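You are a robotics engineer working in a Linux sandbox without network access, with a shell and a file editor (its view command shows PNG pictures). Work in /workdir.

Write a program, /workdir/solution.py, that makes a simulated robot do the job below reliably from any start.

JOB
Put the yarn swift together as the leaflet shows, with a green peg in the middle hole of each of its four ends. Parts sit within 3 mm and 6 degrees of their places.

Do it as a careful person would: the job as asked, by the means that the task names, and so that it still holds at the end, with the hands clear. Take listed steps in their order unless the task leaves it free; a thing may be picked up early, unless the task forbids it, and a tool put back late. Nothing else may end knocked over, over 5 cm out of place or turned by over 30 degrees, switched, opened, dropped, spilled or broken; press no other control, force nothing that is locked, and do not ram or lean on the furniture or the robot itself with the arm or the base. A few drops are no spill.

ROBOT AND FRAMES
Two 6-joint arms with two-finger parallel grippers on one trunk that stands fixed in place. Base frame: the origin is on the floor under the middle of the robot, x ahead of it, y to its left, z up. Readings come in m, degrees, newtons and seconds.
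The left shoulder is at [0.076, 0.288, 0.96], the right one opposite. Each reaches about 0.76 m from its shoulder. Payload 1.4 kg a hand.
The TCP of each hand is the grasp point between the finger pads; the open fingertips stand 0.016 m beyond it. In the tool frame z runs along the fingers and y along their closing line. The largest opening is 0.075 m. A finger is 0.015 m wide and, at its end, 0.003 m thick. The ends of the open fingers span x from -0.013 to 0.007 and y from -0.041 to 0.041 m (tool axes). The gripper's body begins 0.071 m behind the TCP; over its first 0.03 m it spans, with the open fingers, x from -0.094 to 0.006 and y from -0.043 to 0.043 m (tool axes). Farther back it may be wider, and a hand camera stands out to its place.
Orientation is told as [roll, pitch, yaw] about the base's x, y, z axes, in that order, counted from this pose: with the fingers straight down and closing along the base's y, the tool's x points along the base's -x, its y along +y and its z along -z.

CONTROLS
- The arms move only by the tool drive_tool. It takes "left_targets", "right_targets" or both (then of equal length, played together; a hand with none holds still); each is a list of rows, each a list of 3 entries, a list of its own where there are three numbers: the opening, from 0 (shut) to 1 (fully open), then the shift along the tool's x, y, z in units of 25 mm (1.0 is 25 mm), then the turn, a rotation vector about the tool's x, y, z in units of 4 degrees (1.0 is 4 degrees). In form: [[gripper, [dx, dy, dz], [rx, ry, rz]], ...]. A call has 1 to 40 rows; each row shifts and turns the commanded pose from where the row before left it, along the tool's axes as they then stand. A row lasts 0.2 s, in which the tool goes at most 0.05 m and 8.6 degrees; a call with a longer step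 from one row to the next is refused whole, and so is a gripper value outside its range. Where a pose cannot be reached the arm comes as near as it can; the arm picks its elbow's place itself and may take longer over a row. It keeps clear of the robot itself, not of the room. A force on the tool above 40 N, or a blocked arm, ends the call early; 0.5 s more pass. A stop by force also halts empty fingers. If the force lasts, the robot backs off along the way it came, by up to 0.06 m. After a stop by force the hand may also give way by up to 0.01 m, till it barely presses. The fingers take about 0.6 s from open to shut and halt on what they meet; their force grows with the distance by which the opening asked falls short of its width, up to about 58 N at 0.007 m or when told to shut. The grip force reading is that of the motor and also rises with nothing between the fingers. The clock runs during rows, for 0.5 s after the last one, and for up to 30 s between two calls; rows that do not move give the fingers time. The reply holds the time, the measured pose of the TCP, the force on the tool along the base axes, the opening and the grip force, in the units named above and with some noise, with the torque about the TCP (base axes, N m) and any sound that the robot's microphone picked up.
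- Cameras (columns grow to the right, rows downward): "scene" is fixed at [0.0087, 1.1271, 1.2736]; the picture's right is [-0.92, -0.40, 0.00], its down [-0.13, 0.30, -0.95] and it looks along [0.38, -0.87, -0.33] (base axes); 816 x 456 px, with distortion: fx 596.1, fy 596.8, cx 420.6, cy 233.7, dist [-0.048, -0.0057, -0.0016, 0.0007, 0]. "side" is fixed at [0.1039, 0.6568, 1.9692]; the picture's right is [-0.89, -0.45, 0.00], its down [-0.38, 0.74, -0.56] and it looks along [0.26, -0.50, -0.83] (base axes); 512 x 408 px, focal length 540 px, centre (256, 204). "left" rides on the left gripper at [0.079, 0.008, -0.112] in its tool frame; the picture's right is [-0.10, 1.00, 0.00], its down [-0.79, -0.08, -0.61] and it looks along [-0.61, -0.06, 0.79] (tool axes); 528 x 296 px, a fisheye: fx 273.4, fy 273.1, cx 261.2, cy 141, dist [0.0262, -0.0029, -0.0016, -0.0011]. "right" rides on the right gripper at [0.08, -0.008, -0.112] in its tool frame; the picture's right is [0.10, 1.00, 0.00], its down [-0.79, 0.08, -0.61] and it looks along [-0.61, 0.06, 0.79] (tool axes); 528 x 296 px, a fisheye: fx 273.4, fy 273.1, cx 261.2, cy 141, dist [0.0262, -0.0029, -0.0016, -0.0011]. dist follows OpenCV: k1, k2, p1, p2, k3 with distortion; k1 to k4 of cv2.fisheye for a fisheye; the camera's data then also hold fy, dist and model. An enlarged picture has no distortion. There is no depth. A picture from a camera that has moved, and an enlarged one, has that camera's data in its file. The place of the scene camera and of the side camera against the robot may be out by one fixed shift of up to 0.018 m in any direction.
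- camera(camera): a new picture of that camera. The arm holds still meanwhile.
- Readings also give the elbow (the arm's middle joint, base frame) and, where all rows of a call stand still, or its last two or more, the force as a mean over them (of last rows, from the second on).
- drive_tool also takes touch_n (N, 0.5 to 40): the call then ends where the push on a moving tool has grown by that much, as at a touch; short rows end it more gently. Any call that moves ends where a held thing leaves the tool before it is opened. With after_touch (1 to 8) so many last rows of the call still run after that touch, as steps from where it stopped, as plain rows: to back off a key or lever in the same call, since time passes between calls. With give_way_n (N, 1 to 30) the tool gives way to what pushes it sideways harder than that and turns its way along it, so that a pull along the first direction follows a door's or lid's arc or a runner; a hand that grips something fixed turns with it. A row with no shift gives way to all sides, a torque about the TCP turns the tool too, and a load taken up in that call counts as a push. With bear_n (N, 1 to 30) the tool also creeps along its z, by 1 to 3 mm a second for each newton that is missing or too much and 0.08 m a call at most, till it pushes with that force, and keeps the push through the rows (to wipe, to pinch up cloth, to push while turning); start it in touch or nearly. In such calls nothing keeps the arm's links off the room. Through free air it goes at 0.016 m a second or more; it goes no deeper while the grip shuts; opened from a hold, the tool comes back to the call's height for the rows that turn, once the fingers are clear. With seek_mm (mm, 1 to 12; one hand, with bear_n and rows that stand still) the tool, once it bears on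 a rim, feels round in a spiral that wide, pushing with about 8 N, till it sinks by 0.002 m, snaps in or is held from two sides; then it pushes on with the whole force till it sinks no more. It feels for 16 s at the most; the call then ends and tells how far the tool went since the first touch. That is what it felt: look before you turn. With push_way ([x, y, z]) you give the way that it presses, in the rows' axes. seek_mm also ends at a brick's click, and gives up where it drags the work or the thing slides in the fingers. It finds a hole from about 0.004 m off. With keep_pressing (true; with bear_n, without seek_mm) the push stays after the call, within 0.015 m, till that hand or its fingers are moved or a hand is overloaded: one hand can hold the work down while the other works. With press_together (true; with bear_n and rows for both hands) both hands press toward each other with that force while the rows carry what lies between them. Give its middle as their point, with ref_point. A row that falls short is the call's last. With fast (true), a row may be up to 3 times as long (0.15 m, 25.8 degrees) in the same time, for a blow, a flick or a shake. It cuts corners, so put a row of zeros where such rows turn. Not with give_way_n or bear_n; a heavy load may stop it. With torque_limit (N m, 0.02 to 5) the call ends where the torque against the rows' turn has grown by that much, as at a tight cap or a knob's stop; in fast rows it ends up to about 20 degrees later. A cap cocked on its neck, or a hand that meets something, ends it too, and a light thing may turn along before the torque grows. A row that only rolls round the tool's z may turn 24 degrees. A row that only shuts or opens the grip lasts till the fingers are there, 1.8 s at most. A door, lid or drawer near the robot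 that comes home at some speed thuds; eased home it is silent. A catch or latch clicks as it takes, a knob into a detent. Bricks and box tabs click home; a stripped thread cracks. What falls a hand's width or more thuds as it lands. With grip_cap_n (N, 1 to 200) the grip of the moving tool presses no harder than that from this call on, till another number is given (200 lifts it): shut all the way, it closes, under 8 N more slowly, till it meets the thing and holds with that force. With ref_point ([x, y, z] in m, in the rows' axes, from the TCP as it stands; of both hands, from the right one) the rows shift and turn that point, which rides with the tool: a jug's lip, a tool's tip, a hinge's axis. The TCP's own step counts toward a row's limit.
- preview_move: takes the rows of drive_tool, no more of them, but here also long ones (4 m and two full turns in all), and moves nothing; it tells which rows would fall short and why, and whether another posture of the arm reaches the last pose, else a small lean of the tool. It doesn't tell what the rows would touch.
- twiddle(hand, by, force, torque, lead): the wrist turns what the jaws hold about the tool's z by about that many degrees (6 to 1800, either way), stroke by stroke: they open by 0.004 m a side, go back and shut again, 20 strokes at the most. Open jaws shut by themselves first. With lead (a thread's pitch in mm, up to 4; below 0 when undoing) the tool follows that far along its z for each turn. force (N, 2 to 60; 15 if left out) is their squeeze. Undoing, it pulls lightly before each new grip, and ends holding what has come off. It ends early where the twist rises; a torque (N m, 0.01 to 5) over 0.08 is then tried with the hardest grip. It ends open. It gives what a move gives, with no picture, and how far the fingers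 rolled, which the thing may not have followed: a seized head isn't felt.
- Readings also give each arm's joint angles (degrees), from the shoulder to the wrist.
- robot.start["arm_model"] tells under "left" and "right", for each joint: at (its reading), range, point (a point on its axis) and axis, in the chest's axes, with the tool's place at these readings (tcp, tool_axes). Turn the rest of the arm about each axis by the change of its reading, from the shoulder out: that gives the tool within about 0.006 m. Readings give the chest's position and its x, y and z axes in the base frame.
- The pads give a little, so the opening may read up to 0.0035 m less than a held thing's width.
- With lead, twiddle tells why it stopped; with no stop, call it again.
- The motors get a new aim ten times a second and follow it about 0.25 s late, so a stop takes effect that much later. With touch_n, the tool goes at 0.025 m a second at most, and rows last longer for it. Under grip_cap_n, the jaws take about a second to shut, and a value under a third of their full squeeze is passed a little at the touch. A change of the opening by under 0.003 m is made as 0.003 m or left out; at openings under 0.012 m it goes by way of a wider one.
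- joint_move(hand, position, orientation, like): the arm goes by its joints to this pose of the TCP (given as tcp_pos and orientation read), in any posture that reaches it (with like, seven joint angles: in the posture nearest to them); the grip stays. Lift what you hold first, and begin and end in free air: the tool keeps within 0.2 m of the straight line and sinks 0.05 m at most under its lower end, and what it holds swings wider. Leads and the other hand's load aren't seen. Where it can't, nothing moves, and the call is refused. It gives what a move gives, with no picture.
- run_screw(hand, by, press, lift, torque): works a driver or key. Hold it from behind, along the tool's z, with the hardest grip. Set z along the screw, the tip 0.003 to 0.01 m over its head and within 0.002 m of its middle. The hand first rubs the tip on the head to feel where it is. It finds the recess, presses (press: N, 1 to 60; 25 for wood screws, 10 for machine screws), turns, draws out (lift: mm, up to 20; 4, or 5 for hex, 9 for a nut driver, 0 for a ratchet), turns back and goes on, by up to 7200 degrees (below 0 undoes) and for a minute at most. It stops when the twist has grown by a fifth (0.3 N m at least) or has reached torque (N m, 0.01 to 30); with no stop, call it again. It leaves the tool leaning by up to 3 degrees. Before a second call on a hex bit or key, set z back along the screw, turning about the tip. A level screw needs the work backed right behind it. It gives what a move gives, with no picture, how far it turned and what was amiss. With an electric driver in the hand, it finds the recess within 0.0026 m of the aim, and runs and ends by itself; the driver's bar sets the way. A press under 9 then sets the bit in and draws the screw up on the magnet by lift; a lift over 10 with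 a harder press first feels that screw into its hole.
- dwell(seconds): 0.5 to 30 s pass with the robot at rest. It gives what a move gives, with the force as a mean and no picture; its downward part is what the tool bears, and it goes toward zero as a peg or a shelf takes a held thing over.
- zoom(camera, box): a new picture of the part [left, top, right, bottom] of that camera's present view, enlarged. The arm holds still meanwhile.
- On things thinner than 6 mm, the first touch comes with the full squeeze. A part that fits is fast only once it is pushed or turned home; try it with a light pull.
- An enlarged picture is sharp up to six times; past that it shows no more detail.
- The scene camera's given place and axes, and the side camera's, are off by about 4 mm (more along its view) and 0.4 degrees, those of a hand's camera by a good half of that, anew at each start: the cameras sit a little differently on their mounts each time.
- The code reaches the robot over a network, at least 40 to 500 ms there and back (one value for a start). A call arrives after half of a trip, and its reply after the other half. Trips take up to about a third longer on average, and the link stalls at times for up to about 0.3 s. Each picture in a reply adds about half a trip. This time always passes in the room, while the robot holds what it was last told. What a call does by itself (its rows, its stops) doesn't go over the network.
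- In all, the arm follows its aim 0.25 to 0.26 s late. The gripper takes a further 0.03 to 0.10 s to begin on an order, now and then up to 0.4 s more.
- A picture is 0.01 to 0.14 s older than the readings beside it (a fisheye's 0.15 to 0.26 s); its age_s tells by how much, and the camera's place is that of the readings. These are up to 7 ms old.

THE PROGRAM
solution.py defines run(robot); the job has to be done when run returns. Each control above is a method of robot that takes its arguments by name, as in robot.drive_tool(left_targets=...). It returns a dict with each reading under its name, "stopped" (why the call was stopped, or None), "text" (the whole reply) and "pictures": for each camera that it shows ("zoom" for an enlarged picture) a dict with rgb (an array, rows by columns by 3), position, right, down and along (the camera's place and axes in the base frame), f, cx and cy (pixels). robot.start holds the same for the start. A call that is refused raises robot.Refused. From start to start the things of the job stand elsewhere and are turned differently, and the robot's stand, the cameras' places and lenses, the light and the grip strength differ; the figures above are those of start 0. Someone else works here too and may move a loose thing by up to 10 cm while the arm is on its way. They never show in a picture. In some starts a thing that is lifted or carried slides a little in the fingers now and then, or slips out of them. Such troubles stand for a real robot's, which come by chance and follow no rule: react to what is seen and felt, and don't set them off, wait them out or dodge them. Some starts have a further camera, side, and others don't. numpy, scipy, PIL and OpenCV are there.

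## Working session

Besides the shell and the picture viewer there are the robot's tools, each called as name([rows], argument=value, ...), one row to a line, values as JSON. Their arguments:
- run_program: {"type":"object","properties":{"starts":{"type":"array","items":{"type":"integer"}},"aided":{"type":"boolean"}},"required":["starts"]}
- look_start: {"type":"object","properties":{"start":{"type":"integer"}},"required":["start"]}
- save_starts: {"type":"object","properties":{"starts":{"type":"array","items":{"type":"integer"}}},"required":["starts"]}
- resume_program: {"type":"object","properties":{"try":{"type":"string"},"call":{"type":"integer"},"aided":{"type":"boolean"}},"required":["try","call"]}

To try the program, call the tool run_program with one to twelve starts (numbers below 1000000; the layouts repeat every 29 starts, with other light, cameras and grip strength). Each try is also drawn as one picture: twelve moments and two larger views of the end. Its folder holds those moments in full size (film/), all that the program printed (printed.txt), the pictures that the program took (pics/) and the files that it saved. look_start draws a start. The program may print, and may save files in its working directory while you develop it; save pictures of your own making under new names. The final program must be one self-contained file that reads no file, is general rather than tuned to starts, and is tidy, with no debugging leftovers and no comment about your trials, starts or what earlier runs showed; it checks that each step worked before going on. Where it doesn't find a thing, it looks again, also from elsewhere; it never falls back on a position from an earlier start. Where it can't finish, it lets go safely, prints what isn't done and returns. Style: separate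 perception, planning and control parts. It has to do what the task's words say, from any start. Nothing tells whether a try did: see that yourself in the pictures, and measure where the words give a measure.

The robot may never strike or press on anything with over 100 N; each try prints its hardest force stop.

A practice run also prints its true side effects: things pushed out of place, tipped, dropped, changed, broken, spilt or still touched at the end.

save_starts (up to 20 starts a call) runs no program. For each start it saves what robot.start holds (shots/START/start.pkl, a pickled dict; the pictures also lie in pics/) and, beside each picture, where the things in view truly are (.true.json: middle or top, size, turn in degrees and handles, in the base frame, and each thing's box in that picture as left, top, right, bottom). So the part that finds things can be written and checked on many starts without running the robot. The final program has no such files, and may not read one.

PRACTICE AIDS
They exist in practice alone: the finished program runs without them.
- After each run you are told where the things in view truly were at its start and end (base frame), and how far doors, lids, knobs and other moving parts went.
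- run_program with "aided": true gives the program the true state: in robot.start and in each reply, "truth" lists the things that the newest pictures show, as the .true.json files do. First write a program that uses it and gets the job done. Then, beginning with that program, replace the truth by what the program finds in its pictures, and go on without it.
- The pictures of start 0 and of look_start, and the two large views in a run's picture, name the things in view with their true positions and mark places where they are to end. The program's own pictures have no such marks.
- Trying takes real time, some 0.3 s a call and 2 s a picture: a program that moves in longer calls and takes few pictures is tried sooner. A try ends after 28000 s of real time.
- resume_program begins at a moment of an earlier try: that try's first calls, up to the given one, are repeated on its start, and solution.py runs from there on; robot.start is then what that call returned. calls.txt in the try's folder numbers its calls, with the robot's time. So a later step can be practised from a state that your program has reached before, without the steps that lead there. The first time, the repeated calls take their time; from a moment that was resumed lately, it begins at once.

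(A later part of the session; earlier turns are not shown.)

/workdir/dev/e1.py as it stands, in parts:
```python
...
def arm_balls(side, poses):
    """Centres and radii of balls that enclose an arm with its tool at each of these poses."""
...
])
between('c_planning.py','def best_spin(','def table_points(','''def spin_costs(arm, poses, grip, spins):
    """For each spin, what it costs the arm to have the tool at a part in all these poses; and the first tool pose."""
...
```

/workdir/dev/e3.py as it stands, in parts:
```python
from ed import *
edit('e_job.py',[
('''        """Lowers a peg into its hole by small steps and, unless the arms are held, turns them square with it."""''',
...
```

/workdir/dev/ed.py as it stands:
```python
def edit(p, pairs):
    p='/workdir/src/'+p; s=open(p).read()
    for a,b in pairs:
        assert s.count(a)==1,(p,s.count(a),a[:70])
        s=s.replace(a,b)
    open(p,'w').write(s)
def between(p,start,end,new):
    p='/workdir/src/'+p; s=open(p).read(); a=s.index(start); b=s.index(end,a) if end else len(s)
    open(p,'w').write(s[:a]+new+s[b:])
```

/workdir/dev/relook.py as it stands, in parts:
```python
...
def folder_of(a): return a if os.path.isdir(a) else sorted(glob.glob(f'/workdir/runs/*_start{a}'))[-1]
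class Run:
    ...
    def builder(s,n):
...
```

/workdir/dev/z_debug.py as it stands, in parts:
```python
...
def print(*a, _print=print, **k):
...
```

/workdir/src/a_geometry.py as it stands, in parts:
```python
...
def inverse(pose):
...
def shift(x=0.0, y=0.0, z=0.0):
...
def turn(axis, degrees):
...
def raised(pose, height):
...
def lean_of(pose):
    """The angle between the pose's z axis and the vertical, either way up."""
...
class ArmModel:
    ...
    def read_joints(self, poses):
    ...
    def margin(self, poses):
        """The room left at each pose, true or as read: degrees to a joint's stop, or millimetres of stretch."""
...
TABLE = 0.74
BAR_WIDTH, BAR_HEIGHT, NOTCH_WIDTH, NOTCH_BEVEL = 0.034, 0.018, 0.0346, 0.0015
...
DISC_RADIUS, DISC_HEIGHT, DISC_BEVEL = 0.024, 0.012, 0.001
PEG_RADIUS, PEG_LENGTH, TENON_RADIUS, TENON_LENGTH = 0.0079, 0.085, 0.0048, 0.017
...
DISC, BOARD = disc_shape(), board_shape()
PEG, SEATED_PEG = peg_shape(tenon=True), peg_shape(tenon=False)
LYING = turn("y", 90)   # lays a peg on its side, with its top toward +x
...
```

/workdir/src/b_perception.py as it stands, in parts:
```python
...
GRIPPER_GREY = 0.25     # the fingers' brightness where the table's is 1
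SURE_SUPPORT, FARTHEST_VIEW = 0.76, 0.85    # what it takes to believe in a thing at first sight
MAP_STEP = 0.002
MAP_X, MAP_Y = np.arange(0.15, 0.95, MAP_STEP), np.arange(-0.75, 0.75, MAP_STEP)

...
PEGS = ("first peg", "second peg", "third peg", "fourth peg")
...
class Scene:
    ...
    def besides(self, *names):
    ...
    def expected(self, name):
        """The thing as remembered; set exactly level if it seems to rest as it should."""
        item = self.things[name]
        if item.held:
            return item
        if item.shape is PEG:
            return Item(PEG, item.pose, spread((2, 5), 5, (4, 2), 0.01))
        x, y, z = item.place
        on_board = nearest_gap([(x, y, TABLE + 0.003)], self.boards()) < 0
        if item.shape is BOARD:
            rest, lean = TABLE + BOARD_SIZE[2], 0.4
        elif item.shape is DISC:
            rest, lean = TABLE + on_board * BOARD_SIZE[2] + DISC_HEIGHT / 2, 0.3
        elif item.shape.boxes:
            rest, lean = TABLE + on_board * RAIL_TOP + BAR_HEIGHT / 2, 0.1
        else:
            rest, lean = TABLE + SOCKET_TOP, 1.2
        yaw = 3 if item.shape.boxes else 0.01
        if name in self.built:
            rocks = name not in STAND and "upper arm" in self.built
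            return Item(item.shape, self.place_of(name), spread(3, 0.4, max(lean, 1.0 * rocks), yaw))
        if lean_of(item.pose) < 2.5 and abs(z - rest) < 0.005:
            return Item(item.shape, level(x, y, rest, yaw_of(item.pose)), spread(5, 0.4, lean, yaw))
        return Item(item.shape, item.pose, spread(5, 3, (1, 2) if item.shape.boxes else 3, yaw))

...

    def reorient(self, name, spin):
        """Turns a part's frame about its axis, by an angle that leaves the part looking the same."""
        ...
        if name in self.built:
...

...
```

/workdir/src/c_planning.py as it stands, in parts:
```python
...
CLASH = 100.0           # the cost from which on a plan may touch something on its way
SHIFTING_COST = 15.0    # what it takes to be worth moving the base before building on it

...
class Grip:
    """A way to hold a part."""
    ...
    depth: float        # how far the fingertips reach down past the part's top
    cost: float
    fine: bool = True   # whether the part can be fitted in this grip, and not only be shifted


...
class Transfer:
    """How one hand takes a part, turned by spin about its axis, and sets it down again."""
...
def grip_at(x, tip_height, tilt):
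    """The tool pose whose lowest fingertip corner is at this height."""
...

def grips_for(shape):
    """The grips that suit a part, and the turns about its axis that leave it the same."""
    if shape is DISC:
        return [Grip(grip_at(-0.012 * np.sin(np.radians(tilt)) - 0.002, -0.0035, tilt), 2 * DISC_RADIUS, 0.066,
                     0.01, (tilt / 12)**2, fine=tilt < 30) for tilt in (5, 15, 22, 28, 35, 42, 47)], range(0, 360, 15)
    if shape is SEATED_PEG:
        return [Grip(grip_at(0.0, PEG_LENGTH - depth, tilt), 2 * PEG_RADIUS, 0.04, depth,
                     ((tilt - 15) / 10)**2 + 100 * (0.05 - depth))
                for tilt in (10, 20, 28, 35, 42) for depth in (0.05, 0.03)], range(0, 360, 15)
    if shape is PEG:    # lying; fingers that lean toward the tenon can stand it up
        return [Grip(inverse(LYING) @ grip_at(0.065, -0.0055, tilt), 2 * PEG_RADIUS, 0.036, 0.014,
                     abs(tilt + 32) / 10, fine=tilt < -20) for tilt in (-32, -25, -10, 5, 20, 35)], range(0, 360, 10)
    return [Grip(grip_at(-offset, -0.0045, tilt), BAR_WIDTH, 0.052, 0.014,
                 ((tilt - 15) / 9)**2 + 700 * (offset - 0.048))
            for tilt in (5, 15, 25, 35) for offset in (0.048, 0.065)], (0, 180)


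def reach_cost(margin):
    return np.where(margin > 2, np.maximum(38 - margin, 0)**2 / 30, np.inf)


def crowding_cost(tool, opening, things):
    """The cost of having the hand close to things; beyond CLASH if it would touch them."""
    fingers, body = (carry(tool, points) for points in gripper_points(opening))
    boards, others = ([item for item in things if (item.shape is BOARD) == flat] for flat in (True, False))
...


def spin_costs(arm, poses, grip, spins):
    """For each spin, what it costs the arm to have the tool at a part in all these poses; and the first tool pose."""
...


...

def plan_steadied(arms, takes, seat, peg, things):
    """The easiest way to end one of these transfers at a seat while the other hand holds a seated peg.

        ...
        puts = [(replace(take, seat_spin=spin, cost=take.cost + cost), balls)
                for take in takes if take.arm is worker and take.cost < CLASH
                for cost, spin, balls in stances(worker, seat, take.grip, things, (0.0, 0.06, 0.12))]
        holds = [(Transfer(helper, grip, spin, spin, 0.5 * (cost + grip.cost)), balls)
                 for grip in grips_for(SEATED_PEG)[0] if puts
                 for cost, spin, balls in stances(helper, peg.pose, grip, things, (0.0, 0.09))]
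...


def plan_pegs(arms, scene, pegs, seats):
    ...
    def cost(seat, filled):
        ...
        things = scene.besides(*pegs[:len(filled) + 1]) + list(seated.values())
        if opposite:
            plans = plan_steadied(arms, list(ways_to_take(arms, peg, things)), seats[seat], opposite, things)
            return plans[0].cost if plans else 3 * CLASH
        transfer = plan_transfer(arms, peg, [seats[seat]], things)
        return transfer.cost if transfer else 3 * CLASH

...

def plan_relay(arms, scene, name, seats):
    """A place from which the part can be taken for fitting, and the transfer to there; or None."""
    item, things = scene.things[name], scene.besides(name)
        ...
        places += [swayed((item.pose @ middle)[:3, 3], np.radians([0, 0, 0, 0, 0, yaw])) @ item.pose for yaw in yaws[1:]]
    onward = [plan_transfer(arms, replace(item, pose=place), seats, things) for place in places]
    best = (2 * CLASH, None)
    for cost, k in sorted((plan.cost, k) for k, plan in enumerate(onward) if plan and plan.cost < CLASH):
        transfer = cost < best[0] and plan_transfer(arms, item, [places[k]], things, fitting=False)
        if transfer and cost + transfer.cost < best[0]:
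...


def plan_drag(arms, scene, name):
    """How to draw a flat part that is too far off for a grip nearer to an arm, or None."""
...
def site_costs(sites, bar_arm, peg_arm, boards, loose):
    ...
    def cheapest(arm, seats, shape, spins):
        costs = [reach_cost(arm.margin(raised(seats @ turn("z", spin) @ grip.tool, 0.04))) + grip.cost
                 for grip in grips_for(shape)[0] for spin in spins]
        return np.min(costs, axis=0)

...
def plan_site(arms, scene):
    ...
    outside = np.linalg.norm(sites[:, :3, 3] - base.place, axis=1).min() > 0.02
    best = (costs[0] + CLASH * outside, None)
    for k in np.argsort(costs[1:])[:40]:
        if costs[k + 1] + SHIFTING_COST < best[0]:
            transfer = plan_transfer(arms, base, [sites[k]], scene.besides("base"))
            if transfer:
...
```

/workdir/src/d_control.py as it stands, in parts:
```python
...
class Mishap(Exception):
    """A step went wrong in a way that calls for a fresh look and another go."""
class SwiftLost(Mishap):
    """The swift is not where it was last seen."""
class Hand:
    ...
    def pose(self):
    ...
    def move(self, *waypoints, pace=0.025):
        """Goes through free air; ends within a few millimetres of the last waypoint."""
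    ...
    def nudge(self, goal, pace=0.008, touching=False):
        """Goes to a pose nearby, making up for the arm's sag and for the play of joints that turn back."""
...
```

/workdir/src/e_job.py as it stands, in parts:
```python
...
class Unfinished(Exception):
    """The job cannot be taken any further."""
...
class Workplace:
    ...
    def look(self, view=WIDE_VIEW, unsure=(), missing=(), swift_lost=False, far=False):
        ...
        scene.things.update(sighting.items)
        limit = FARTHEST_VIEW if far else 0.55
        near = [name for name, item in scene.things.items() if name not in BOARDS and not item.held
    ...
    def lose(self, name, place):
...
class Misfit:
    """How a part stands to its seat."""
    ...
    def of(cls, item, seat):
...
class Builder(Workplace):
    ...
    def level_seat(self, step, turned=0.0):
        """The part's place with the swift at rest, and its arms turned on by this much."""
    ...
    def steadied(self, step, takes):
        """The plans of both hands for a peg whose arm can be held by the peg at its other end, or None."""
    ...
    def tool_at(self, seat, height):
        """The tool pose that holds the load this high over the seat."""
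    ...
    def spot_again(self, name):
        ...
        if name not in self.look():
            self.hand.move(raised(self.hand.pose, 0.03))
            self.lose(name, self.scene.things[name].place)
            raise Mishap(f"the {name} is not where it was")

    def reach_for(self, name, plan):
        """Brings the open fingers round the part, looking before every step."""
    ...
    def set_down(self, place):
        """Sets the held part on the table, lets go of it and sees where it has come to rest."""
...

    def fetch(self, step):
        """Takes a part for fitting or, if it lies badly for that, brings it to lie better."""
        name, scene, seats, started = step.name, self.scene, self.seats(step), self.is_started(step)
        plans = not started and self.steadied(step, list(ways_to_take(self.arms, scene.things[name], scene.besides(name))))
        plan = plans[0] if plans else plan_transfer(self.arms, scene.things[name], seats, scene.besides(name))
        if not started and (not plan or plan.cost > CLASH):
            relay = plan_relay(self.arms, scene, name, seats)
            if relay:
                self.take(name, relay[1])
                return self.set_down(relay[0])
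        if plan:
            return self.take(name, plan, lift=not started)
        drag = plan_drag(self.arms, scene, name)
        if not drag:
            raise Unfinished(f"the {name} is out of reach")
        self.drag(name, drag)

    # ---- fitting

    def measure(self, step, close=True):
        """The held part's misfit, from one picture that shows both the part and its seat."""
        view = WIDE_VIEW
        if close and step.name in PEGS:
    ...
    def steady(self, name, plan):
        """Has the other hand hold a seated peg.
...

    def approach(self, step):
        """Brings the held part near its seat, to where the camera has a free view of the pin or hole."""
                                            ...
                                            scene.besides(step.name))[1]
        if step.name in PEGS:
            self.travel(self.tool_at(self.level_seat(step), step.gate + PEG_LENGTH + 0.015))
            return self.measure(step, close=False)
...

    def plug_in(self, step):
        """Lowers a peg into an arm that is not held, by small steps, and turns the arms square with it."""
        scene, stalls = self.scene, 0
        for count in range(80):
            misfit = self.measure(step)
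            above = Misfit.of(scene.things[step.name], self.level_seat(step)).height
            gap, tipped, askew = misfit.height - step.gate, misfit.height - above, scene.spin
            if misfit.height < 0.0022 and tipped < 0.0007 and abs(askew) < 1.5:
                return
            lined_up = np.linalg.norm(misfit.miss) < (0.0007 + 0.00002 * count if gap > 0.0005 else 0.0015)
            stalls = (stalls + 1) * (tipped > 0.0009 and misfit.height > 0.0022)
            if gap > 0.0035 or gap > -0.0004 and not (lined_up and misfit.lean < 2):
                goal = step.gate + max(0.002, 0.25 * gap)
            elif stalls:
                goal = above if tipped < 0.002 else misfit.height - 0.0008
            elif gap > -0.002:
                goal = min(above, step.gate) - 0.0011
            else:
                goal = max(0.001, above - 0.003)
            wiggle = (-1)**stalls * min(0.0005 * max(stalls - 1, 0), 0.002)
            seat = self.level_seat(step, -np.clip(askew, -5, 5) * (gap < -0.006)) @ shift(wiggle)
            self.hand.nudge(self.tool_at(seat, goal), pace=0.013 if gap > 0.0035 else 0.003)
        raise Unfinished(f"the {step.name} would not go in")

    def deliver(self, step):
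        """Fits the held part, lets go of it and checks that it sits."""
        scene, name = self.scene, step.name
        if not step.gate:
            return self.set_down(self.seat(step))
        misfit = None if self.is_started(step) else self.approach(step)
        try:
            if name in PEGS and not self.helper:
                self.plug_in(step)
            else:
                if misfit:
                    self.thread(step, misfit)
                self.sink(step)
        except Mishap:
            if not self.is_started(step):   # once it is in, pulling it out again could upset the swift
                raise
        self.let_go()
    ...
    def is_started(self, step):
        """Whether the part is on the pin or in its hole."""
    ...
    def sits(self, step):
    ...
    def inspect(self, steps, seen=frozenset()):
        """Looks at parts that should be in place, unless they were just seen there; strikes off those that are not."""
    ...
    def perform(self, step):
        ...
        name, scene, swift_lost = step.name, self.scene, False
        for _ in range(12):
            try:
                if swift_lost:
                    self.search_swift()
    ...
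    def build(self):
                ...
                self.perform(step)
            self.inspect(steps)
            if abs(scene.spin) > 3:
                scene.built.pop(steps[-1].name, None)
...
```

```bash
cd /workdir; python3 - <<'E'
import sys; sys.path.insert(0,'dev')
from ed import *
edit('c_planning.py',[
("""    cost: float
    fine: bool = True ""","""    spins: tuple        # the turns about its axis that leave the part the same
    cost: float
    fine: bool = True """),
("""SHIFTING_COST = 15.0 ""","""FITTING_ROOM = 10.0     # the margin that an arm needs to move finely
SHIFTING_COST = 15.0 """),
])
between('c_planning.py','def grips_for(','def crowding_cost(','''def grips_for(shape):
    """The grips that suit a part."""
    around = tuple(range(0, 360, 15))
    if shape is DISC:
        return [Grip(grip_at(-0.012 * np.sin(np.radians(tilt)) - 0.002, -0.0035, tilt), 2 * DISC_RADIUS, 0.066,
                     0.01, around, (tilt / 12)**2, fine=tilt < 30) for tilt in (5, 15, 22, 28, 35, 42, 47)]
    if shape is SEATED_PEG:
        return [Grip(grip_at(0.0, PEG_LENGTH - depth, tilt), 2 * PEG_RADIUS, 0.04, depth, around,
                     ((tilt - 15) / 10)**2 + 100 * (0.05 - depth))
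                for tilt in (10, 20, 28, 35, 42) for depth in (0.05, 0.03)]
    if shape is PEG:    # lying; fingers that lean toward the tenon can stand it up
        return [Grip(inverse(LYING) @ grip_at(0.065, -0.0055, tilt), 2 * PEG_RADIUS, 0.036, 0.014,
                     tuple(range(0, 360, 10)), abs(tilt + 32) / 10, fine=tilt < -20)
                for tilt in (-32, -25, -10, 5, 20, 35)]
    return [Grip(grip_at(-offset, -0.0045, tilt), BAR_WIDTH, 0.052, 0.014, (0, 180),
                 ((tilt - 15) / 9)**2 + 700 * (offset - 0.048))
            for tilt in (5, 15, 25, 35) for offset in (0.048, 0.065)]


def reach_cost(margin, room=0.0):
    return np.where(margin > 2, np.maximum(38 - margin, 0)**2 / 30 + CLASH * (margin < room), np.inf)


''')
between('c_planning.py','def spin_costs(','def plan_steadied(','''def spin_costs(arm, poses, grip, room):
    """For each spin, what it costs the arm to have the tool at a part in all these poses; and the first tool pose."""
    tools = np.array([[pose @ turn("z", spin) @ grip.tool for spin in grip.spins] for pose in poses])
    costs = reach_cost(np.minimum(arm.margin(tools), arm.margin(raised(tools, 0.05))).min(axis=0), room)
    costs = costs + 0.02 * abs(arm.read_joints(tools[0])[0][:, 5])
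    costs[tools[0, :, 2, 3] - abs(tools[0, :, 2, 1]) * grip.opening < TABLE] = np.inf
    return costs, tools[0]


def best_spin(arm, poses, grip, things, room=0.0):
    """The cheapest way to have the tool at a part in the first pose, and go on to the others: cost and spin."""
    costs, tools = spin_costs(arm, poses, grip, room)
    best = (np.inf, 0.0)
    for k in np.argsort(costs):
        if costs[k] < best[0]:
            best = min(best, (costs[k] + crowding_cost(tools[k], grip.opening, things), grip.spins[k]))
    return best


def ways_to_take(arms, item, things, fitting=True):
    """The beginnings of transfers: for each hand and grip, the easiest way to take the item."""
    takes = []
    for arm, grip in itertools.product(arms, [grip for grip in grips_for(item.shape) if grip.fine or not fitting]):
        cost, spin = best_spin(arm, [item.pose], grip, things)
        takes.append(Transfer(arm, grip, spin, spin, cost + grip.cost))
    return takes


def plan_transfer(takes, seats, things, fitting=True):
    """The easiest way to end one of these transfers at the first seat and go on to the others, or None."""
    best, limit = None, 2 * CLASH
    for take in takes:
        if take.cost < limit and (take.grip.fine or not fitting):
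            cost, spin = best_spin(take.arm, seats, take.grip, things, FITTING_ROOM * fitting)
            if take.cost + cost < limit:
                best = replace(take, seat_spin=spin, cost=take.cost + cost)
                limit = best.cost
    return best


def stances(arm, seat, grip, things, heights):
    """The easy ways to have the tool at a seated peg: cost, spin, and the room the arm takes at these heights over it."""
    return [(cost + crowding_cost(tool, grip.opening, things), spin,
             arm_balls(arm.side, np.array([raised(tool, height) for height in heights])))
            for spin, cost, tool in zip(grip.spins, *spin_costs(arm, [seat], grip, FITTING_ROOM)) if cost < CLASH]


''')
edit('c_planning.py',[
("for take in takes if take.arm is worker and take.cost < CLASH","for take in takes if take.arm is worker and take.grip.fine and take.cost < CLASH"),
("for grip in grips_for(SEATED_PEG)[0] if puts","for grip in grips_for(SEATED_PEG) if puts"),
("""        if opposite:
            plans = plan_steadied(arms, list(ways_to_take(arms, peg, things)), seats[seat], opposite, things)
            return plans[0].cost if plans else 3 * CLASH
        transfer = plan_transfer(arms, peg, [seats[seat]], things)
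""","""        takes = ways_to_take(arms, peg, things)
        if opposite:
            plans = plan_steadied(arms, takes, seats[seat], opposite, things)
            return plans[0].cost if plans else 3 * CLASH
        transfer = plan_transfer(takes, [seats[seat]], things)
"""),
("def plan_relay(arms, scene, name, seats):\n    \"\"\"A place from which the part can be taken for fitting, and the transfer to there; or None.","def plan_relay(arms, scene, name, takes, seats):\n    \"\"\"A place from which the part can be taken for fitting, and the one of the transfers that gets it there; or None."),
("onward = [plan_transfer(arms, replace(item, pose=place), seats, things) for place in places]","onward = [plan_transfer(ways_to_take(arms, replace(item, pose=place), things), seats, things) for place in places]"),
("plan_transfer(arms, item, [places[k]], things, fitting=False)","plan_transfer(takes, [places[k]], things, fitting=False)"),
("for grip in grips_for(shape)[0] for spin in spins]","for grip in grips_for(shape) for spin in spins]"),
("""    best = (costs[0] + CLASH * outside, None)
""","""    best, takes = (costs[0] + CLASH * outside, None), ways_to_take(arms, base, scene.besides("base"))
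"""),
("""transfer = plan_transfer(arms, base, [sites[k]], scene.besides("base"))""","""transfer = plan_transfer(takes, [sites[k]], scene.besides("base"))"""),
])
edit('b_perception.py',[
("if lean_of(item.pose) < 2.5 and abs(z - rest) < 0.005:","if lean_of(item.pose) < 2.5 and z < rest + 0.005:"),
("SURE_SUPPORT, FARTHEST_VIEW = 0.76, 0.85    # what it takes to believe in a thing at first sight\n","SURE_SUPPORT, FARTHEST_VIEW = 0.76, 0.85    # what it takes to believe in a thing at first sight\nNEAR_VIEW = 0.55        # from within which a thing's place is told well\n"),
("""    def reorient(self, name, spin):""","""    def settle(self, name):
        self.things[name] = replace(self.things[name], pose=self.expected(name).pose)

    def reorient(self, name, spin):"""),
])
edit('e_job.py',[
("limit = FARTHEST_VIEW if far else 0.55","limit = FARTHEST_VIEW if far else NEAR_VIEW"),
("""            self.hand.move(raised(self.hand.pose, 0.03))
            self.lose(name, self.scene.things[name].place)
""","""            self.hand.move(raised(self.hand.pose, 0.03))
            if name in self.scene.built:
                raise SwiftLost("the swift is not where it was")
            self.lose(name, self.scene.things[name].place)
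"""),
])
between('e_job.py','    def fetch(self, step):','    # ---- fitting','''    def fetch(self, step):
        """Takes a part for fitting or, if it lies badly for that, brings it to lie better."""
        name, scene, seats, started = step.name, self.scene, self.seats(step), self.is_started(step)
        scene.settle(name)
        takes = ways_to_take(self.arms, scene.things[name], scene.besides(name), fitting=False)
        plans = not started and self.steadied(step, takes)
        plan = plans[0] if plans else plan_transfer(takes, seats, scene.besides(name))
        if not started and (not plan or plan.cost > CLASH):
            if scene.things[name].remoteness > NEAR_VIEW and name not in scene.lost:
                return self.lose(name, scene.things[name].place)    # so that it is looked at from nearer
            relay = plan_relay(self.arms, scene, name, takes, seats)
            if relay:
                self.take(name, relay[1])
                return self.set_down(relay[0])
        if plan:
            return self.take(name, plan, lift=not started)
        drag = plan_drag(self.arms, scene, name)
        if not drag:
            raise Unfinished(f"the {name} is out of reach")
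        self.drag(name, drag)

''')
between('e_job.py','    def approach(self, step):','        if step.name in PEGS:\n            self.travel','''    def prepare(self, step):
        """Plans anew for the held part, since the swift may have been moved; returns whether it is still held.

        It has the arm steadied where that can be done, and sets the part down if this grip will no longer do.
        """
        name, load, scene, seats = step.name, self.load, self.scene, self.seats(step)
        takes = [replace(load.plan, cost=0.0)]
        plans = self.steadied(step, takes)
        if plans:
            load.plan = plans[0]
            self.steady(step.opposite, plans[1])
            return True
        plan = plan_transfer(takes, seats, scene.besides(name))
        relay = (not plan or plan.cost > CLASH) and name not in PEGS and plan_relay(self.arms, scene, name, takes, seats)
        if relay:
            load.plan = relay[1]
            self.set_down(relay[0])
            return False
        if not plan:
            raise Unfinished(f"the {name}'s place is out of reach")
        load.plan = plan
        return True

    def approach(self, step):
        """Brings the held part near its seat, to where the camera has a free view of the pin or hole."""
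        load, scene = self.load, self.scene
        shape = scene.things[step.name].shape
''')
between('e_job.py','    def plug_in(self, step):','        try:\n            if name in PEGS and','''    def plug_in(self, step):
        """Lowers a peg into an arm that is not held, by small steps, and turns the arms square with it.

        A tenon that binds tips the arm instead of sliding in; once it is well in, it is left to drop home.
        """
        scene, stalls, home = self.scene, 0, 0.0022
        for count in range(80):
            misfit = self.measure(step)
            above = Misfit.of(scene.things[step.name], self.level_seat(step)).height
            gap, tipped, askew = misfit.height - step.gate, misfit.height - above, scene.spin
            if misfit.height < home and tipped < 0.0007 and abs(askew) < 1.5:
                return
            lined_up = np.linalg.norm(misfit.miss) < (0.0007 + 0.00002 * count if gap > 0.0005 else 0.0015)
            stalls = (stalls + 1) * (tipped > 0.0009 and misfit.height > home)
            if stalls and gap < -0.006:
                home += 0.0012
            if gap > 0.0035 or gap > -0.0004 and not (lined_up and misfit.lean < 2):
                goal = step.gate + max(0.002, 0.25 * gap)
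            elif stalls:
                goal = above if tipped < 0.002 else misfit.height - 0.0008
            elif gap > -0.002:
                goal = min(above, step.gate) - 0.0011
            elif misfit.height < home:
                goal = max(0.001, misfit.height - 0.0003)
            else:
                goal = max(0.001, above - 0.003)
            wiggle = (-1)**stalls * min(0.0005 * max(stalls - 1, 0), 0.002)
            seat = self.level_seat(step, -np.clip(askew, -5, 5) * (gap < -0.006)) @ shift(wiggle)
            self.hand.nudge(self.tool_at(seat, goal), pace=0.013 if gap > 0.0035 else 0.003)
        raise Mishap(f"the {step.name} would not go in")

    def deliver(self, step):
        """Fits the held part, lets go of it and checks that it sits."""
        scene, name, started = self.scene, step.name, self.is_started(step)
        if not step.gate:
            return self.set_down(self.seat(step))
        if not started and not self.prepare(step):
            return
        misfit = None if started else self.approach(step)
''')
edit('e_job.py',[
("""        for _ in range(12):
            try:
                if swift_lost:""","""        for attempt in range(12):
            if attempt == 4:
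                step = replace(step, opposite=None)     # steadying the arm may be what fails
            try:
                if swift_lost:"""),
("            self.inspect(steps)\n","            self.inspect([step for step in steps if step.name in scene.built])\n"),
])
E
./build.sh; python3 dev/lint.py; cd dev; python3 - <<'E'
from relook import *
R=Run(folder_of('39'))
b,L=R.builder(-40); sc=b.scene; step=L['step']; sc.settle('disc')
item=sc.things['disc']; things=sc.besides('disc')
p=plan_transfer(ways_to_take(b.arms,item,things,False),b.seats(step),things); print(p.arm.side,lean_of(p.grip.tool),p.cost)
E
```

```text
unused: []
right 14.999999999999996 19.63666815507892
```

run_program(starts=[14,34,40,42,29,31,35,38,39,41,30,32], aided=true)

```text
start 14: the program ran to its end; ended at 646 s after 401 calls; force stops 0; side effects: none; picture: runs/041_start14/film.png
truly, at the start (base frame, m): swift base middle [0.497, 0.041, 0.77], turned -12.0 degrees; dark cross foot middle [0.495, 0.349, 0.763], turned 2.0 degrees; bearing disc middle [0.669, -0.235, 0.752], turned -48.0 degrees; swift arm middle [0.492, 0.429, 0.763], turned 2.0 degrees; swift arm middle [0.489, 0.509, 0.763], turned 2.0 degrees; green yarn peg middle [0.41, -0.138, 0.798], turned -92.0 degrees; green yarn peg middle [0.407, -0.238, 0.798], turned -92.0 degrees; green yarn peg middle [0.51, -0.141, 0.798], turned -92.0 degrees; green yarn peg middle [0.507, -0.241, 0.798], turned -92.0 degrees; swift peg board middle [0.508, -0.201, 0.752], turned -92.0 degrees; swift bar board middle [0.492, 0.429, 0.747], turned -88.0 degrees; closet door middle [0.377, -0.616, 1.056], slid to 0.88 (shut 0.0, open 0.88)
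truly, at the end (base frame, m): swift base middle [0.446, 0.059, 0.77], turned 0.0 degrees; dark cross foot middle [0.446, 0.059, 0.749], turned -90.0 degrees; bearing disc middle [0.446, 0.059, 0.764], turned -19.0 degrees; swift arm middle [0.446, 0.059, 0.779], turned -2.0 degrees; swift arm middle [0.446, 0.059, 0.779], turned -91.0 degrees; green yarn peg middle [0.551, 0.056, 0.822], turned -75.0 degrees; green yarn peg middle [0.445, -0.046, 0.822], turned -74.0 degrees; green yarn peg middle [0.449, 0.164, 0.822], turned -61.0 degrees; green yarn peg middle [0.342, 0.063, 0.822], turned -32.0 degrees; closet door middle [0.377, -0.616, 1.056], slid to 0.88 (shut 0.0, open 0.88); swift bar board middle [0.492, 0.429, 0.747], turned -88.0 degrees; swift peg board middle [0.506, -0.201, 0.752], turned -92.0 degrees
truly, parts that move: closet door slides from 0 (shut) to 880 (open) mm: 880 at the start, 880 to 880 on the way, 880 at the end
The yarn swift is together.

start 34: the program ran to its end; ended at 660 s after 420 calls; force stops 0; side effects: none; picture: runs/041_start34/film.png
truly, at the start (base frame, m): swift base middle [0.483, -0.217, 0.77], turned -175.0 degrees; dark cross foot middle [0.481, 0.141, 0.763], turned -7.0 degrees; bearing disc middle [0.761, -0.443, 0.746], turned 76.0 degrees; swift arm middle [0.491, 0.221, 0.763], turned -7.0 degrees; swift arm middle [0.5, 0.3, 0.763], turned -7.0 degrees; green yarn peg middle [0.396, -0.332, 0.798], turned -93.0 degrees; green yarn peg middle [0.39, -0.432, 0.798], turned -93.0 degrees; green yarn peg middle [0.496, -0.337, 0.798], turned -93.0 degrees; green yarn peg middle [0.49, -0.437, 0.798], turned -93.0 degrees; swift peg board middle [0.493, -0.397, 0.752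], turned -93.0 degrees; swift bar board middle [0.491, 0.221, 0.747], turned -97.0 degrees
truly, at the end (base frame, m): swift base middle [0.431, -0.06, 0.77], turned -165.0 degrees; dark cross foot middle [0.431, -0.06, 0.749], turned -75.0 degrees; bearing disc middle [0.431, -0.06, 0.764], turned 135.0 degrees; swift arm middle [0.431, -0.061, 0.779], turned 15.0 degrees; swift arm middle [0.431, -0.061, 0.779], turned -75.0 degrees; green yarn peg middle [0.404, 0.04, 0.822], turned -48.0 degrees; green yarn peg middle [0.33, -0.088, 0.822], turned -34.0 degrees; green yarn peg middle [0.533, -0.034, 0.822], turned -65.0 degrees; green yarn peg middle [0.458, -0.163, 0.822], turned -48.0 degrees; swift peg board middle [0.491, -0.397, 0.752], turned -93.0 degrees; swift bar board middle [0.491, 0.221, 0.747], turned -97.0 degrees
truly, parts that move: closet door slides from 0 (shut) to 880 (open) mm: 880 at the start, 880 to 880 on the way, 880 at the end
The yarn swift is together.

start 40: the program ran to its end; ended at 657 s after 427 calls; force stops 0; side effects: none; picture: runs/041_start40/film.png
truly, at the start (base frame, m): swift base middle [0.575, -0.043, 0.77], turned -118.0 degrees; dark cross foot middle [0.569, 0.204, 0.763], turned 4.0 degrees; bearing disc middle [0.775, -0.391, 0.746], turned 41.0 degrees; swift arm middle [0.563, 0.283, 0.763], turned 4.0 degrees; swift arm middle [0.558, 0.363, 0.763], turned 4.0 degrees; green yarn peg middle [0.442, -0.311, 0.798], turned -92.0 degrees; green yarn peg middle [0.439, -0.411, 0.798], turned -92.0 degrees; green yarn peg middle [0.542, -0.315, 0.798], turned -92.0 degrees; green yarn peg middle [0.539, -0.415, 0.798], turned -92.0 degrees; closet door middle [0.427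, -0.766, 1.056], slid to 0.88 (shut 0.0, open 0.88); swift bar board middle [0.563, 0.283, 0.747], turned -86.0 degrees; swift peg board middle [0.54, -0.375, 0.752], turned -92.0 degrees
truly, at the end (base frame, m): swift base middle [0.499, -0.034, 0.77], turned -165.0 degrees; dark cross foot middle [0.499, -0.034, 0.749], turned -75.0 degrees; bearing disc middle [0.499, -0.034, 0.764], turned 73.0 degrees; swift arm middle [0.499, -0.034, 0.779], turned 15.0 degrees; swift arm middle [0.499, -0.034, 0.779], turned -75.0 degrees; green yarn peg middle [0.473, 0.067, 0.822], turned -46.0 degrees; green yarn peg middle [0.526, -0.136, 0.822], turned -59.0 degrees; green yarn peg middle [0.601, -0.007, 0.822], turned -63.0 degrees; green yarn peg middle [0.398, -0.062, 0.822], turned -48.0 degrees; swift peg board middle [0.537, -0.375, 0.752], turned -92.0 degrees; swift bar board middle [0.563, 0.283, 0.747], turned -86.0 degrees
truly, parts that move: closet door slides from 0 (shut) to 880 (open) mm: 880 at the start, 880 to 880 on the way, 880 at the end
The yarn swift is together.

start 42: the program ran to its end; ended at 543 s after 420 calls; force stops 0; side effects: none; picture: runs/041_start42/film.png
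truly, at the start (base frame, m): swift base middle [0.446, 0.01, 0.77], turned 0.0 degrees; dark cross foot middle [0.488, 0.238, 0.763], turned 2.0 degrees; bearing disc middle [0.609, -0.168, 0.749], turned -88.0 degrees; swift arm middle [0.469, 0.337, 0.763], turned -173.0 degrees; swift arm middle [0.483, 0.398, 0.763], turned 2.0 degrees; green yarn peg middle [0.417, -0.242, 0.798], turned -93.0 degrees; green yarn peg middle [0.412, -0.342, 0.798], turned -93.0 degrees; green yarn peg middle [0.517, -0.247, 0.798], turned -93.0 degrees; green yarn peg middle [0.512, -0.347, 0.798], turned -93.0 degrees; swift peg board middle [0.514, -0.307, 0.752], turned -93.0 degrees; swift bar board middle [0.486, 0.318, 0.747], turned -88.0 degrees
truly, at the end (base frame, m): swift base middle [0.445, 0.01, 0.77], turned 0.0 degrees; dark cross foot middle [0.445, 0.01, 0.749], turned -90.0 degrees; bearing disc middle [0.445, 0.01, 0.764], turned -59.0 degrees; swift arm middle [0.446, 0.01, 0.779], turned -178.0 degrees; swift arm middle [0.446, 0.01, 0.779], turned -89.0 degrees; green yarn peg middle [0.443, 0.115, 0.822], turned -58.0 degrees; green yarn peg middle [0.55, 0.013, 0.822], turned -52.0 degrees; green yarn peg middle [0.341, 0.008, 0.822], turned -54.0 degrees; green yarn peg middle [0.448, -0.095, 0.822], turned -63.0 degrees; swift bar board middle [0.486, 0.318, 0.747], turned -88.0 degrees; swift peg board middle [0.513, -0.307, 0.752], turned -93.0 degrees; closet door middle [0.377, -0.716, 1.056], slid to 0.88 (shut 0.0, open 0.88)
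truly, parts that move: closet door slides from 0 (shut) to 880 (open) mm: 880 at the start, 880 to 880 on the way, 880 at the end
The yarn swift is together.

start 29: the program ran to its end; ended at 514 s after 331 calls; force stops 0; side effects: none; picture: runs/041_start29/film.png
truly, at the start (base frame, m): swift base middle [0.494, -0.008, 0.77], turned -12.0 degrees; dark cross foot middle [0.486, 0.196, 0.763], turned -14.0 degrees; bearing disc middle [0.653, -0.287, 0.752], turned -36.0 degrees; swift arm middle [0.505, 0.273, 0.763], turned -14.0 degrees; swift arm middle [0.524, 0.351, 0.763], turned -14.0 degrees; green yarn peg middle [0.411, -0.324, 0.798], turned -84.0 degrees; green yarn peg middle [0.421, -0.423, 0.798], turned -84.0 degrees; green yarn peg middle [0.51, -0.313, 0.798], turned -84.0 degrees; green yarn peg middle [0.521, -0.412, 0.798], turned -84.0 degrees; closet door middle [0.377, -0.766, 1.056], slid to 0.88 (shut 0.0, open 0.88); swift bar board middle [0.505, 0.273, 0.747], turned -104.0 degrees; swift peg board middle [0.516, -0.373, 0.752], turned -84.0 degrees
truly, at the end (base frame, m): swift base middle [0.451, -0.024, 0.77], turned 0.0 degrees; dark cross foot middle [0.451, -0.024, 0.749], turned -90.0 degrees; bearing disc middle [0.451, -0.024, 0.764], turned 24.0 degrees; swift arm middle [0.451, -0.024, 0.779], turned 0.0 degrees; swift arm middle [0.451, -0.024, 0.779], turned -90.0 degrees; green yarn peg middle [0.346, -0.024, 0.822], turned -39.0 degrees; green yarn peg middle [0.451, -0.129, 0.822], turned -56.0 degrees; green yarn peg middle [0.451, 0.081, 0.822], turned -39.0 degrees; green yarn peg middle [0.556, -0.024, 0.822], turned -39.0 degrees; swift peg board middle [0.514,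 -0.373, 0.752], turned -84.0 degrees; swift bar board middle [0.505, 0.273, 0.747], turned -104.0 degrees
truly, parts that move: closet door slides from 0 (shut) to 880 (open) mm: 880 at the start, 880 to 880 on the way, 880 at the end
The yarn swift is together.

start 31: the program ran to its end; ended at 507 s after 330 calls; force stops 0; side effects: none; picture: runs/041_start31/film.png
truly, at the start (base frame, m): swift base middle [0.541, 0.052, 0.77], turned 13.0 degrees; dark cross foot middle [0.491, 0.337, 0.763], turned 1.0 degrees; bearing disc middle [0.57, -0.18, 0.752], turned 65.0 degrees; swift arm middle [0.49, 0.417, 0.763], turned 1.0 degrees; swift arm middle [0.488, 0.497, 0.763], turned 1.0 degrees; green yarn peg middle [0.402, -0.13, 0.798], turned -91.0 degrees; green yarn peg middle [0.4, -0.23, 0.798], turned -91.0 degrees; green yarn peg middle [0.502, -0.132, 0.798], turned -91.0 degrees; green yarn peg middle [0.5, -0.232, 0.798], turned -91.0 degrees; closet door middle [0.377, -0.616, 1.056], slid to 0.88 (shut 0.0, open 0.88); swift bar board middle [0.49, 0.417, 0.747], turned -89.0 degrees; swift peg board middle [0.501, -0.192, 0.752], turned -91.0 degrees
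truly, at the end (base frame, m): swift base middle [0.446, 0.075, 0.77], turned 0.0 degrees; dark cross foot middle [0.446, 0.075, 0.749], turned -90.0 degrees; bearing disc middle [0.446, 0.076, 0.764], turned 111.0 degrees; swift arm middle [0.446, 0.075, 0.779], turned 0.0 degrees; swift arm middle [0.446, 0.075, 0.779], turned -90.0 degrees; green yarn peg middle [0.551, 0.075, 0.822], turned -57.0 degrees; green yarn peg middle [0.446, -0.03, 0.822], turned -75.0 degrees; green yarn peg middle [0.446, 0.18, 0.822], turned -64.0 degrees; green yarn peg middle [0.341, 0.076, 0.822], turned -29.0 degrees; closet door middle [0.377, -0.616, 1.056], slid to 0.88 (shut 0.0, open 0.88); swift bar board middle [0.49, 0.417, 0.747], turned -89.0 degrees; swift peg board middle [0.499, -0.191, 0.752], turned -91.0 degrees
truly, parts that move: closet door slides from 0 (shut) to 880 (open) mm: 880 at the start, 880 to 880 on the way, 880 at the end
The yarn swift is together.

start 35: the program ran to its end; ended at 1065 s after 550 calls; force stops 0; side effects: swift peg on the floor; picture: runs/041_start35/film.png
truly, at the start (base frame, m): swift base middle [0.49, 0.051, 0.77], turned -37.0 degrees; dark cross foot middle [0.444, 0.331, 0.763], turned -11.0 degrees; bearing disc middle [0.582, -0.154, 0.752], turned -4.0 degrees; swift arm middle [0.458, 0.409, 0.763], turned -11.0 degrees; swift arm middle [0.473, 0.488, 0.763], turned -11.0 degrees; green yarn peg middle [0.344, -0.16, 0.798], turned -90.0 degrees; green yarn peg middle [0.345, -0.26, 0.798], turned -90.0 degrees; green yarn peg middle [0.444, -0.159, 0.798], turned -90.0 degrees; green yarn peg middle [0.445, -0.259, 0.798], turned -90.0 degrees; closet door middle [0.327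, -0.616, 1.056], slid to 0.88 (shut 0.0, open 0.88); swift bar board middle [0.458, 0.409, 0.747], turned -101.0 degrees; swift peg board middle [0.445, -0.219, 0.752], turned -90.0 degrees
truly, at the end (base frame, m): swift base middle [0.387, 0.059, 0.77], turned -61.0 degrees; dark cross foot middle [0.387, 0.06, 0.749], turned 29.0 degrees; bearing disc middle [0.386, 0.059, 0.764], turned 93.0 degrees; swift arm middle [0.387, 0.059, 0.779], turned -62.0 degrees; swift arm middle [0.387, 0.059, 0.779], turned 29.0 degrees; green yarn peg middle [0.478, 0.109, 0.822], turned -114.0 degrees; green yarn peg middle [0.436, -0.034, 0.822], turned -64.0 degrees; green yarn peg middle [0.134, 0.347, 0.008], turned 0.0 degrees; green yarn peg middle [0.295, 0.008, 0.822], turned -59.0 degrees; closet door middle [0.327, -0.616, 1.056], slid to 0.88 (shut 0.0, open 0.88); swift bar board middle [0.459, 0.409, 0.747], turned -101.0 degrees; swift peg board middle [0.444, -0.219, 0.752], turned -90.0 degrees
truly, parts that move: closet door slides from 0 (shut) to 880 (open) mm: 880 at the start, 880 to 880 on the way, 880 at the end
Trying again: the swift is not where it was.
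Trying again: the swift is not where it was.
Trying again: the swift is not where it was.
Trying again: the swift is not where it was.
Not finished: could not find the third peg.

start 38: the program ran to its end; ended at 534 s after 339 calls; force stops 0; side effects: none; picture: runs/041_start38/film.png
truly, at the start (base frame, m): swift base middle [0.408, -0.045, 0.77], turned 162.0 degrees; dark cross foot middle [0.454, 0.302, 0.763], turned 2.0 degrees; bearing disc middle [0.612, -0.124, 0.749], turned -95.0 degrees; swift arm middle [0.452, 0.382, 0.763], turned 2.0 degrees; swift arm middle [0.449, 0.462, 0.763], turned 2.0 degrees; green yarn peg middle [0.378, -0.213, 0.798], turned -88.0 degrees; green yarn peg middle [0.38, -0.313, 0.798], turned -88.0 degrees; green yarn peg middle [0.478, -0.21, 0.798], turned -88.0 degrees; green yarn peg middle [0.48, -0.31, 0.798], turned -88.0 degrees; closet door middle [0.327, -0.666, 1.056], slid to 0.88 (shut 0.0, open 0.88); swift bar board middle [0.452, 0.382, 0.747], turned -88.0 degrees; swift peg board middle [0.479, -0.27, 0.752], turned -88.0 degrees
truly, at the end (base frame, m): swift base middle [0.421, 0.017, 0.77], turned 105.0 degrees; dark cross foot middle [0.42, 0.017, 0.749], turned 15.0 degrees; bearing disc middle [0.421, 0.017, 0.764], turned -49.0 degrees; swift arm middle [0.421, 0.017, 0.779], turned -74.0 degrees; swift arm middle [0.421, 0.017, 0.779], turned 15.0 degrees; green yarn peg middle [0.393, 0.118, 0.822], turned -58.0 degrees; green yarn peg middle [0.45, -0.084, 0.822], turned -53.0 degrees; green yarn peg middle [0.523, 0.044, 0.822], turned -76.0 degrees; green yarn peg middle [0.32, -0.01, 0.822], turned -43.0 degrees; closet door middle [0.327, -0.666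, 1.056], slid to 0.88 (shut 0.0, open 0.88); swift bar board middle [0.452, 0.382, 0.747], turned -88.0 degrees; swift peg board middle [0.477, -0.271, 0.752], turned -88.0 degrees
truly, parts that move: closet door slides from 0 (shut) to 880 (open) mm: 880 at the start, 880 to 880 on the way, 880 at the end
The yarn swift is together.

start 39: the program ran to its end; ended at 515 s after 305 calls; force stops 0; side effects: none; picture: runs/041_start39/film.png
truly, at the start (base frame, m): swift base middle [0.35, -0.062, 0.77], turned -98.0 degrees; dark cross foot middle [0.388, 0.149, 0.763], turned 1.0 degrees; bearing disc middle [0.538, -0.352, 0.752], turned 51.0 degrees; swift arm middle [0.387, 0.229, 0.763], turned 1.0 degrees; swift arm middle [0.386, 0.309, 0.763], turned 1.0 degrees; green yarn peg middle [0.32, -0.353, 0.798], turned -85.0 degrees; green yarn peg middle [0.329, -0.452, 0.798], turned -85.0 degrees; green yarn peg middle [0.419, -0.344, 0.798], turned -85.0 degrees; green yarn peg middle [0.428, -0.444, 0.798], turned -85.0 degrees; swift peg board middle [0.425, -0.404, 0.752], turned -85.0 degrees; swift bar board middle [0.387, 0.229, 0.747], turned -89.0 degrees
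truly, at the end (base frame, m): swift base middle [0.35, -0.063, 0.77], turned -97.0 degrees; dark cross foot middle [0.35, -0.063, 0.749], turned -8.0 degrees; bearing disc middle [0.35, -0.063, 0.764], turned 117.0 degrees; swift arm middle [0.35, -0.063, 0.779], turned -97.0 degrees; swift arm middle [0.35, -0.063, 0.779], turned -7.0 degrees; green yarn peg middle [0.246, -0.05, 0.822], turned -20.0 degrees; green yarn peg middle [0.454, -0.076, 0.822], turned -19.0 degrees; green yarn peg middle [0.363, 0.041, 0.822], turned -32.0 degrees; green yarn peg middle [0.337, -0.167, 0.822], turned -33.0 degrees; swift bar board middle [0.387, 0.229, 0.747], turned -89.0 degrees; swift peg board middle [0.424, -0.404, 0.752], turned -85.0 degrees
truly, parts that move: closet door slides from 0 (shut) to 880 (open) mm: 880 at the start, 880 to 880 on the way, 880 at the end
The yarn swift is together.

start 41: the program ran to its end; ended at 574 s after 333 calls; force stops 0; side effects: none; picture: runs/041_start41/film.png
truly, at the start (base frame, m): swift base middle [0.438, 0.037, 0.77], turned 10.0 degrees; dark cross foot middle [0.436, 0.238, 0.763], turned 0.0 degrees; bearing disc middle [0.606, -0.195, 0.752], turned 154.0 degrees; swift arm middle [0.435, 0.318, 0.763], turned 0.0 degrees; swift arm middle [0.435, 0.398, 0.763], turned 0.0 degrees; green yarn peg middle [0.355, -0.27, 0.798], turned -85.0 degrees; green yarn peg middle [0.363, -0.369, 0.798], turned -85.0 degrees; green yarn peg middle [0.455, -0.262, 0.798], turned -85.0 degrees; green yarn peg middle [0.462, -0.361, 0.798], turned -85.0 degrees; swift peg board middle [0.459, -0.321, 0.752], turned -85.0 degrees; swift bar board middle [0.435, 0.318, 0.747], turned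 -90.0 degrees
truly, at the end (base frame, m): swift base middle [0.437, 0.037, 0.77], turned 10.0 degrees; dark cross foot middle [0.437, 0.037, 0.749], turned -80.0 degrees; bearing disc middle [0.438, 0.038, 0.764], turned -141.0 degrees; swift arm middle [0.438, 0.038, 0.779], turned 9.0 degrees; swift arm middle [0.438, 0.038, 0.779], turned -80.0 degrees; green yarn peg middle [0.42, 0.142, 0.822], turned -90.0 degrees; green yarn peg middle [0.455, -0.066, 0.822], turned -45.0 degrees; green yarn peg middle [0.541, 0.054, 0.822], turned -15.0 degrees; green yarn peg middle [0.334, 0.022, 0.822], turned -20.0 degrees; swift bar board middle [0.435, 0.318, 0.747], turned -90.0 degrees; swift peg board middle [0.457, -0.321, 0.752], turned -85.0 degrees; closet door middle [0.327, -0.716, 1.056], slid to 0.88 (shut 0.0, open 0.88)
truly, parts that move: closet door slides from 0 (shut) to 880 (open) mm: 880 at the start, 880 to 880 on the way, 880 at the end
Trying again: the right hand was stopped (stopped in row 7 (right hand): the held thing left the tool; the commanded pose is now the measured one).
The yarn swift is together.

start 30: the program ran to its end; ended at 559 s after 313 calls; force stops 0; side effects: none; picture: runs/041_start30/film.png
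truly, at the start (base frame, m): swift base middle [0.441, -0.059, 0.77], turned 149.0 degrees; dark cross foot middle [0.459, 0.229, 0.763], turned 2.0 degrees; bearing disc middle [0.55, -0.354, 0.752], turned -74.0 degrees; swift arm middle [0.539, 0.32, 0.763], turned 6.0 degrees; swift arm middle [0.453, 0.388, 0.763], turned 2.0 degrees; green yarn peg middle [0.354, -0.231, 0.798], turned -98.0 degrees; green yarn peg middle [0.34, -0.33, 0.798], turned -98.0 degrees; green yarn peg middle [0.453, -0.245, 0.798], turned -98.0 degrees; green yarn peg middle [0.439, -0.344, 0.798], turned -98.0 degrees; swift peg board middle [0.444, -0.305, 0.752], turned -98.0 degrees; swift bar board middle [0.456, 0.309, 0.747], turned -88.0 degrees
truly, at the end (base frame, m): swift base middle [0.394, -0.017, 0.77], turned 104.0 degrees; dark cross foot middle [0.394, -0.017, 0.749], turned 14.0 degrees; bearing disc middle [0.394, -0.017, 0.764], turned -41.0 degrees; swift arm middle [0.394, -0.018, 0.779], turned -75.0 degrees; swift arm middle [0.394, -0.018, 0.779], turned 14.0 degrees; green yarn peg middle [0.367, 0.084, 0.822], turned -62.0 degrees; green yarn peg middle [0.421, -0.119, 0.822], turned -66.0 degrees; green yarn peg middle [0.496, 0.008, 0.822], turned -65.0 degrees; green yarn peg middle [0.292, -0.044, 0.822], turned -35.0 degrees; swift peg board middle [0.443, -0.305, 0.752], turned -98.0 degrees; swift bar board middle [0.456, 0.309, 0.747], turned -88.0 degrees; closet door middle [0.327, -0.716, 1.056], slid to 0.88 (shut 0.0, open 0.88)
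truly, parts that move: closet door slides from 0 (shut) to 880 (open) mm: 880 at the start, 880 to 880 on the way, 880 at the end
The yarn swift is together.

start 32: the program ran to its end; ended at 703 s after 418 calls; force stops 0; side effects: none; picture: runs/041_start32/film.png
truly, at the start (base frame, m): swift base middle [0.546, 0.168, 0.77], turned 5.0 degrees; dark cross foot middle [0.529, 0.28, 0.763], turned 5.0 degrees; bearing disc middle [0.647, -0.143, 0.752], turned -78.0 degrees; swift arm middle [0.522, 0.36, 0.763], turned 5.0 degrees; swift arm middle [0.514, 0.44, 0.763], turned 5.0 degrees; green yarn peg middle [0.406, -0.197, 0.798], turned -80.0 degrees; green yarn peg middle [0.423, -0.295, 0.798], turned -80.0 degrees; green yarn peg middle [0.505, -0.18, 0.798], turned -80.0 degrees; green yarn peg middle [0.522, -0.278, 0.798], turned -80.0 degrees; swift peg board middle [0.515, -0.239, 0.752], turned -80.0 degrees; swift bar board middle [0.522, 0.36, 0.747], turned -85.0 degrees
truly, at the end (base frame, m): swift base middle [0.466, 0.033, 0.77], turned 0.0 degrees; dark cross foot middle [0.466, 0.033, 0.749], turned -90.0 degrees; bearing disc middle [0.467, 0.033, 0.764], turned -78.0 degrees; swift arm middle [0.467, 0.033, 0.779], turned 1.0 degrees; swift arm middle [0.466, 0.033, 0.779], turned -90.0 degrees; green yarn peg middle [0.467, 0.138, 0.822], turned -51.0 degrees; green yarn peg middle [0.422, -0.294, 0.798], turned -81.0 degrees; green yarn peg middle [0.362, 0.032, 0.822], turned -51.0 degrees; green yarn peg middle [0.521, -0.278, 0.798], turned -101.0 degrees; closet door middle [0.377, -0.666, 1.056], slid to 0.88 (shut 0.0, open 0.88); swift bar board middle [0.522, 0.36, 0.747], turned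 -85.0 degrees; swift peg board middle [0.514, -0.238, 0.752], turned -81.0 degrees
truly, parts that move: closet door slides from 0 (shut) to 880 (open) mm: 880 at the start, 880 to 880 on the way, 880 at the end
Trying again: the swift is not where it was.
Trying again: the swift is not where it was.
Trying again: the swift is not where it was.
Trying again: the swift is not where it was.
Trying again: the swift is not where it was.
Trying again: the swift is not where it was.
Trying again: the swift is not where it was.
Trying again: the swift is not where it was.
Trying again: the swift is not where it was.
Trying again: the swift is not where it was.
Trying again: the swift is not where it was.
Trying again: the swift is not where it was.
Not finished: the fourth peg does not sit in its place.
```

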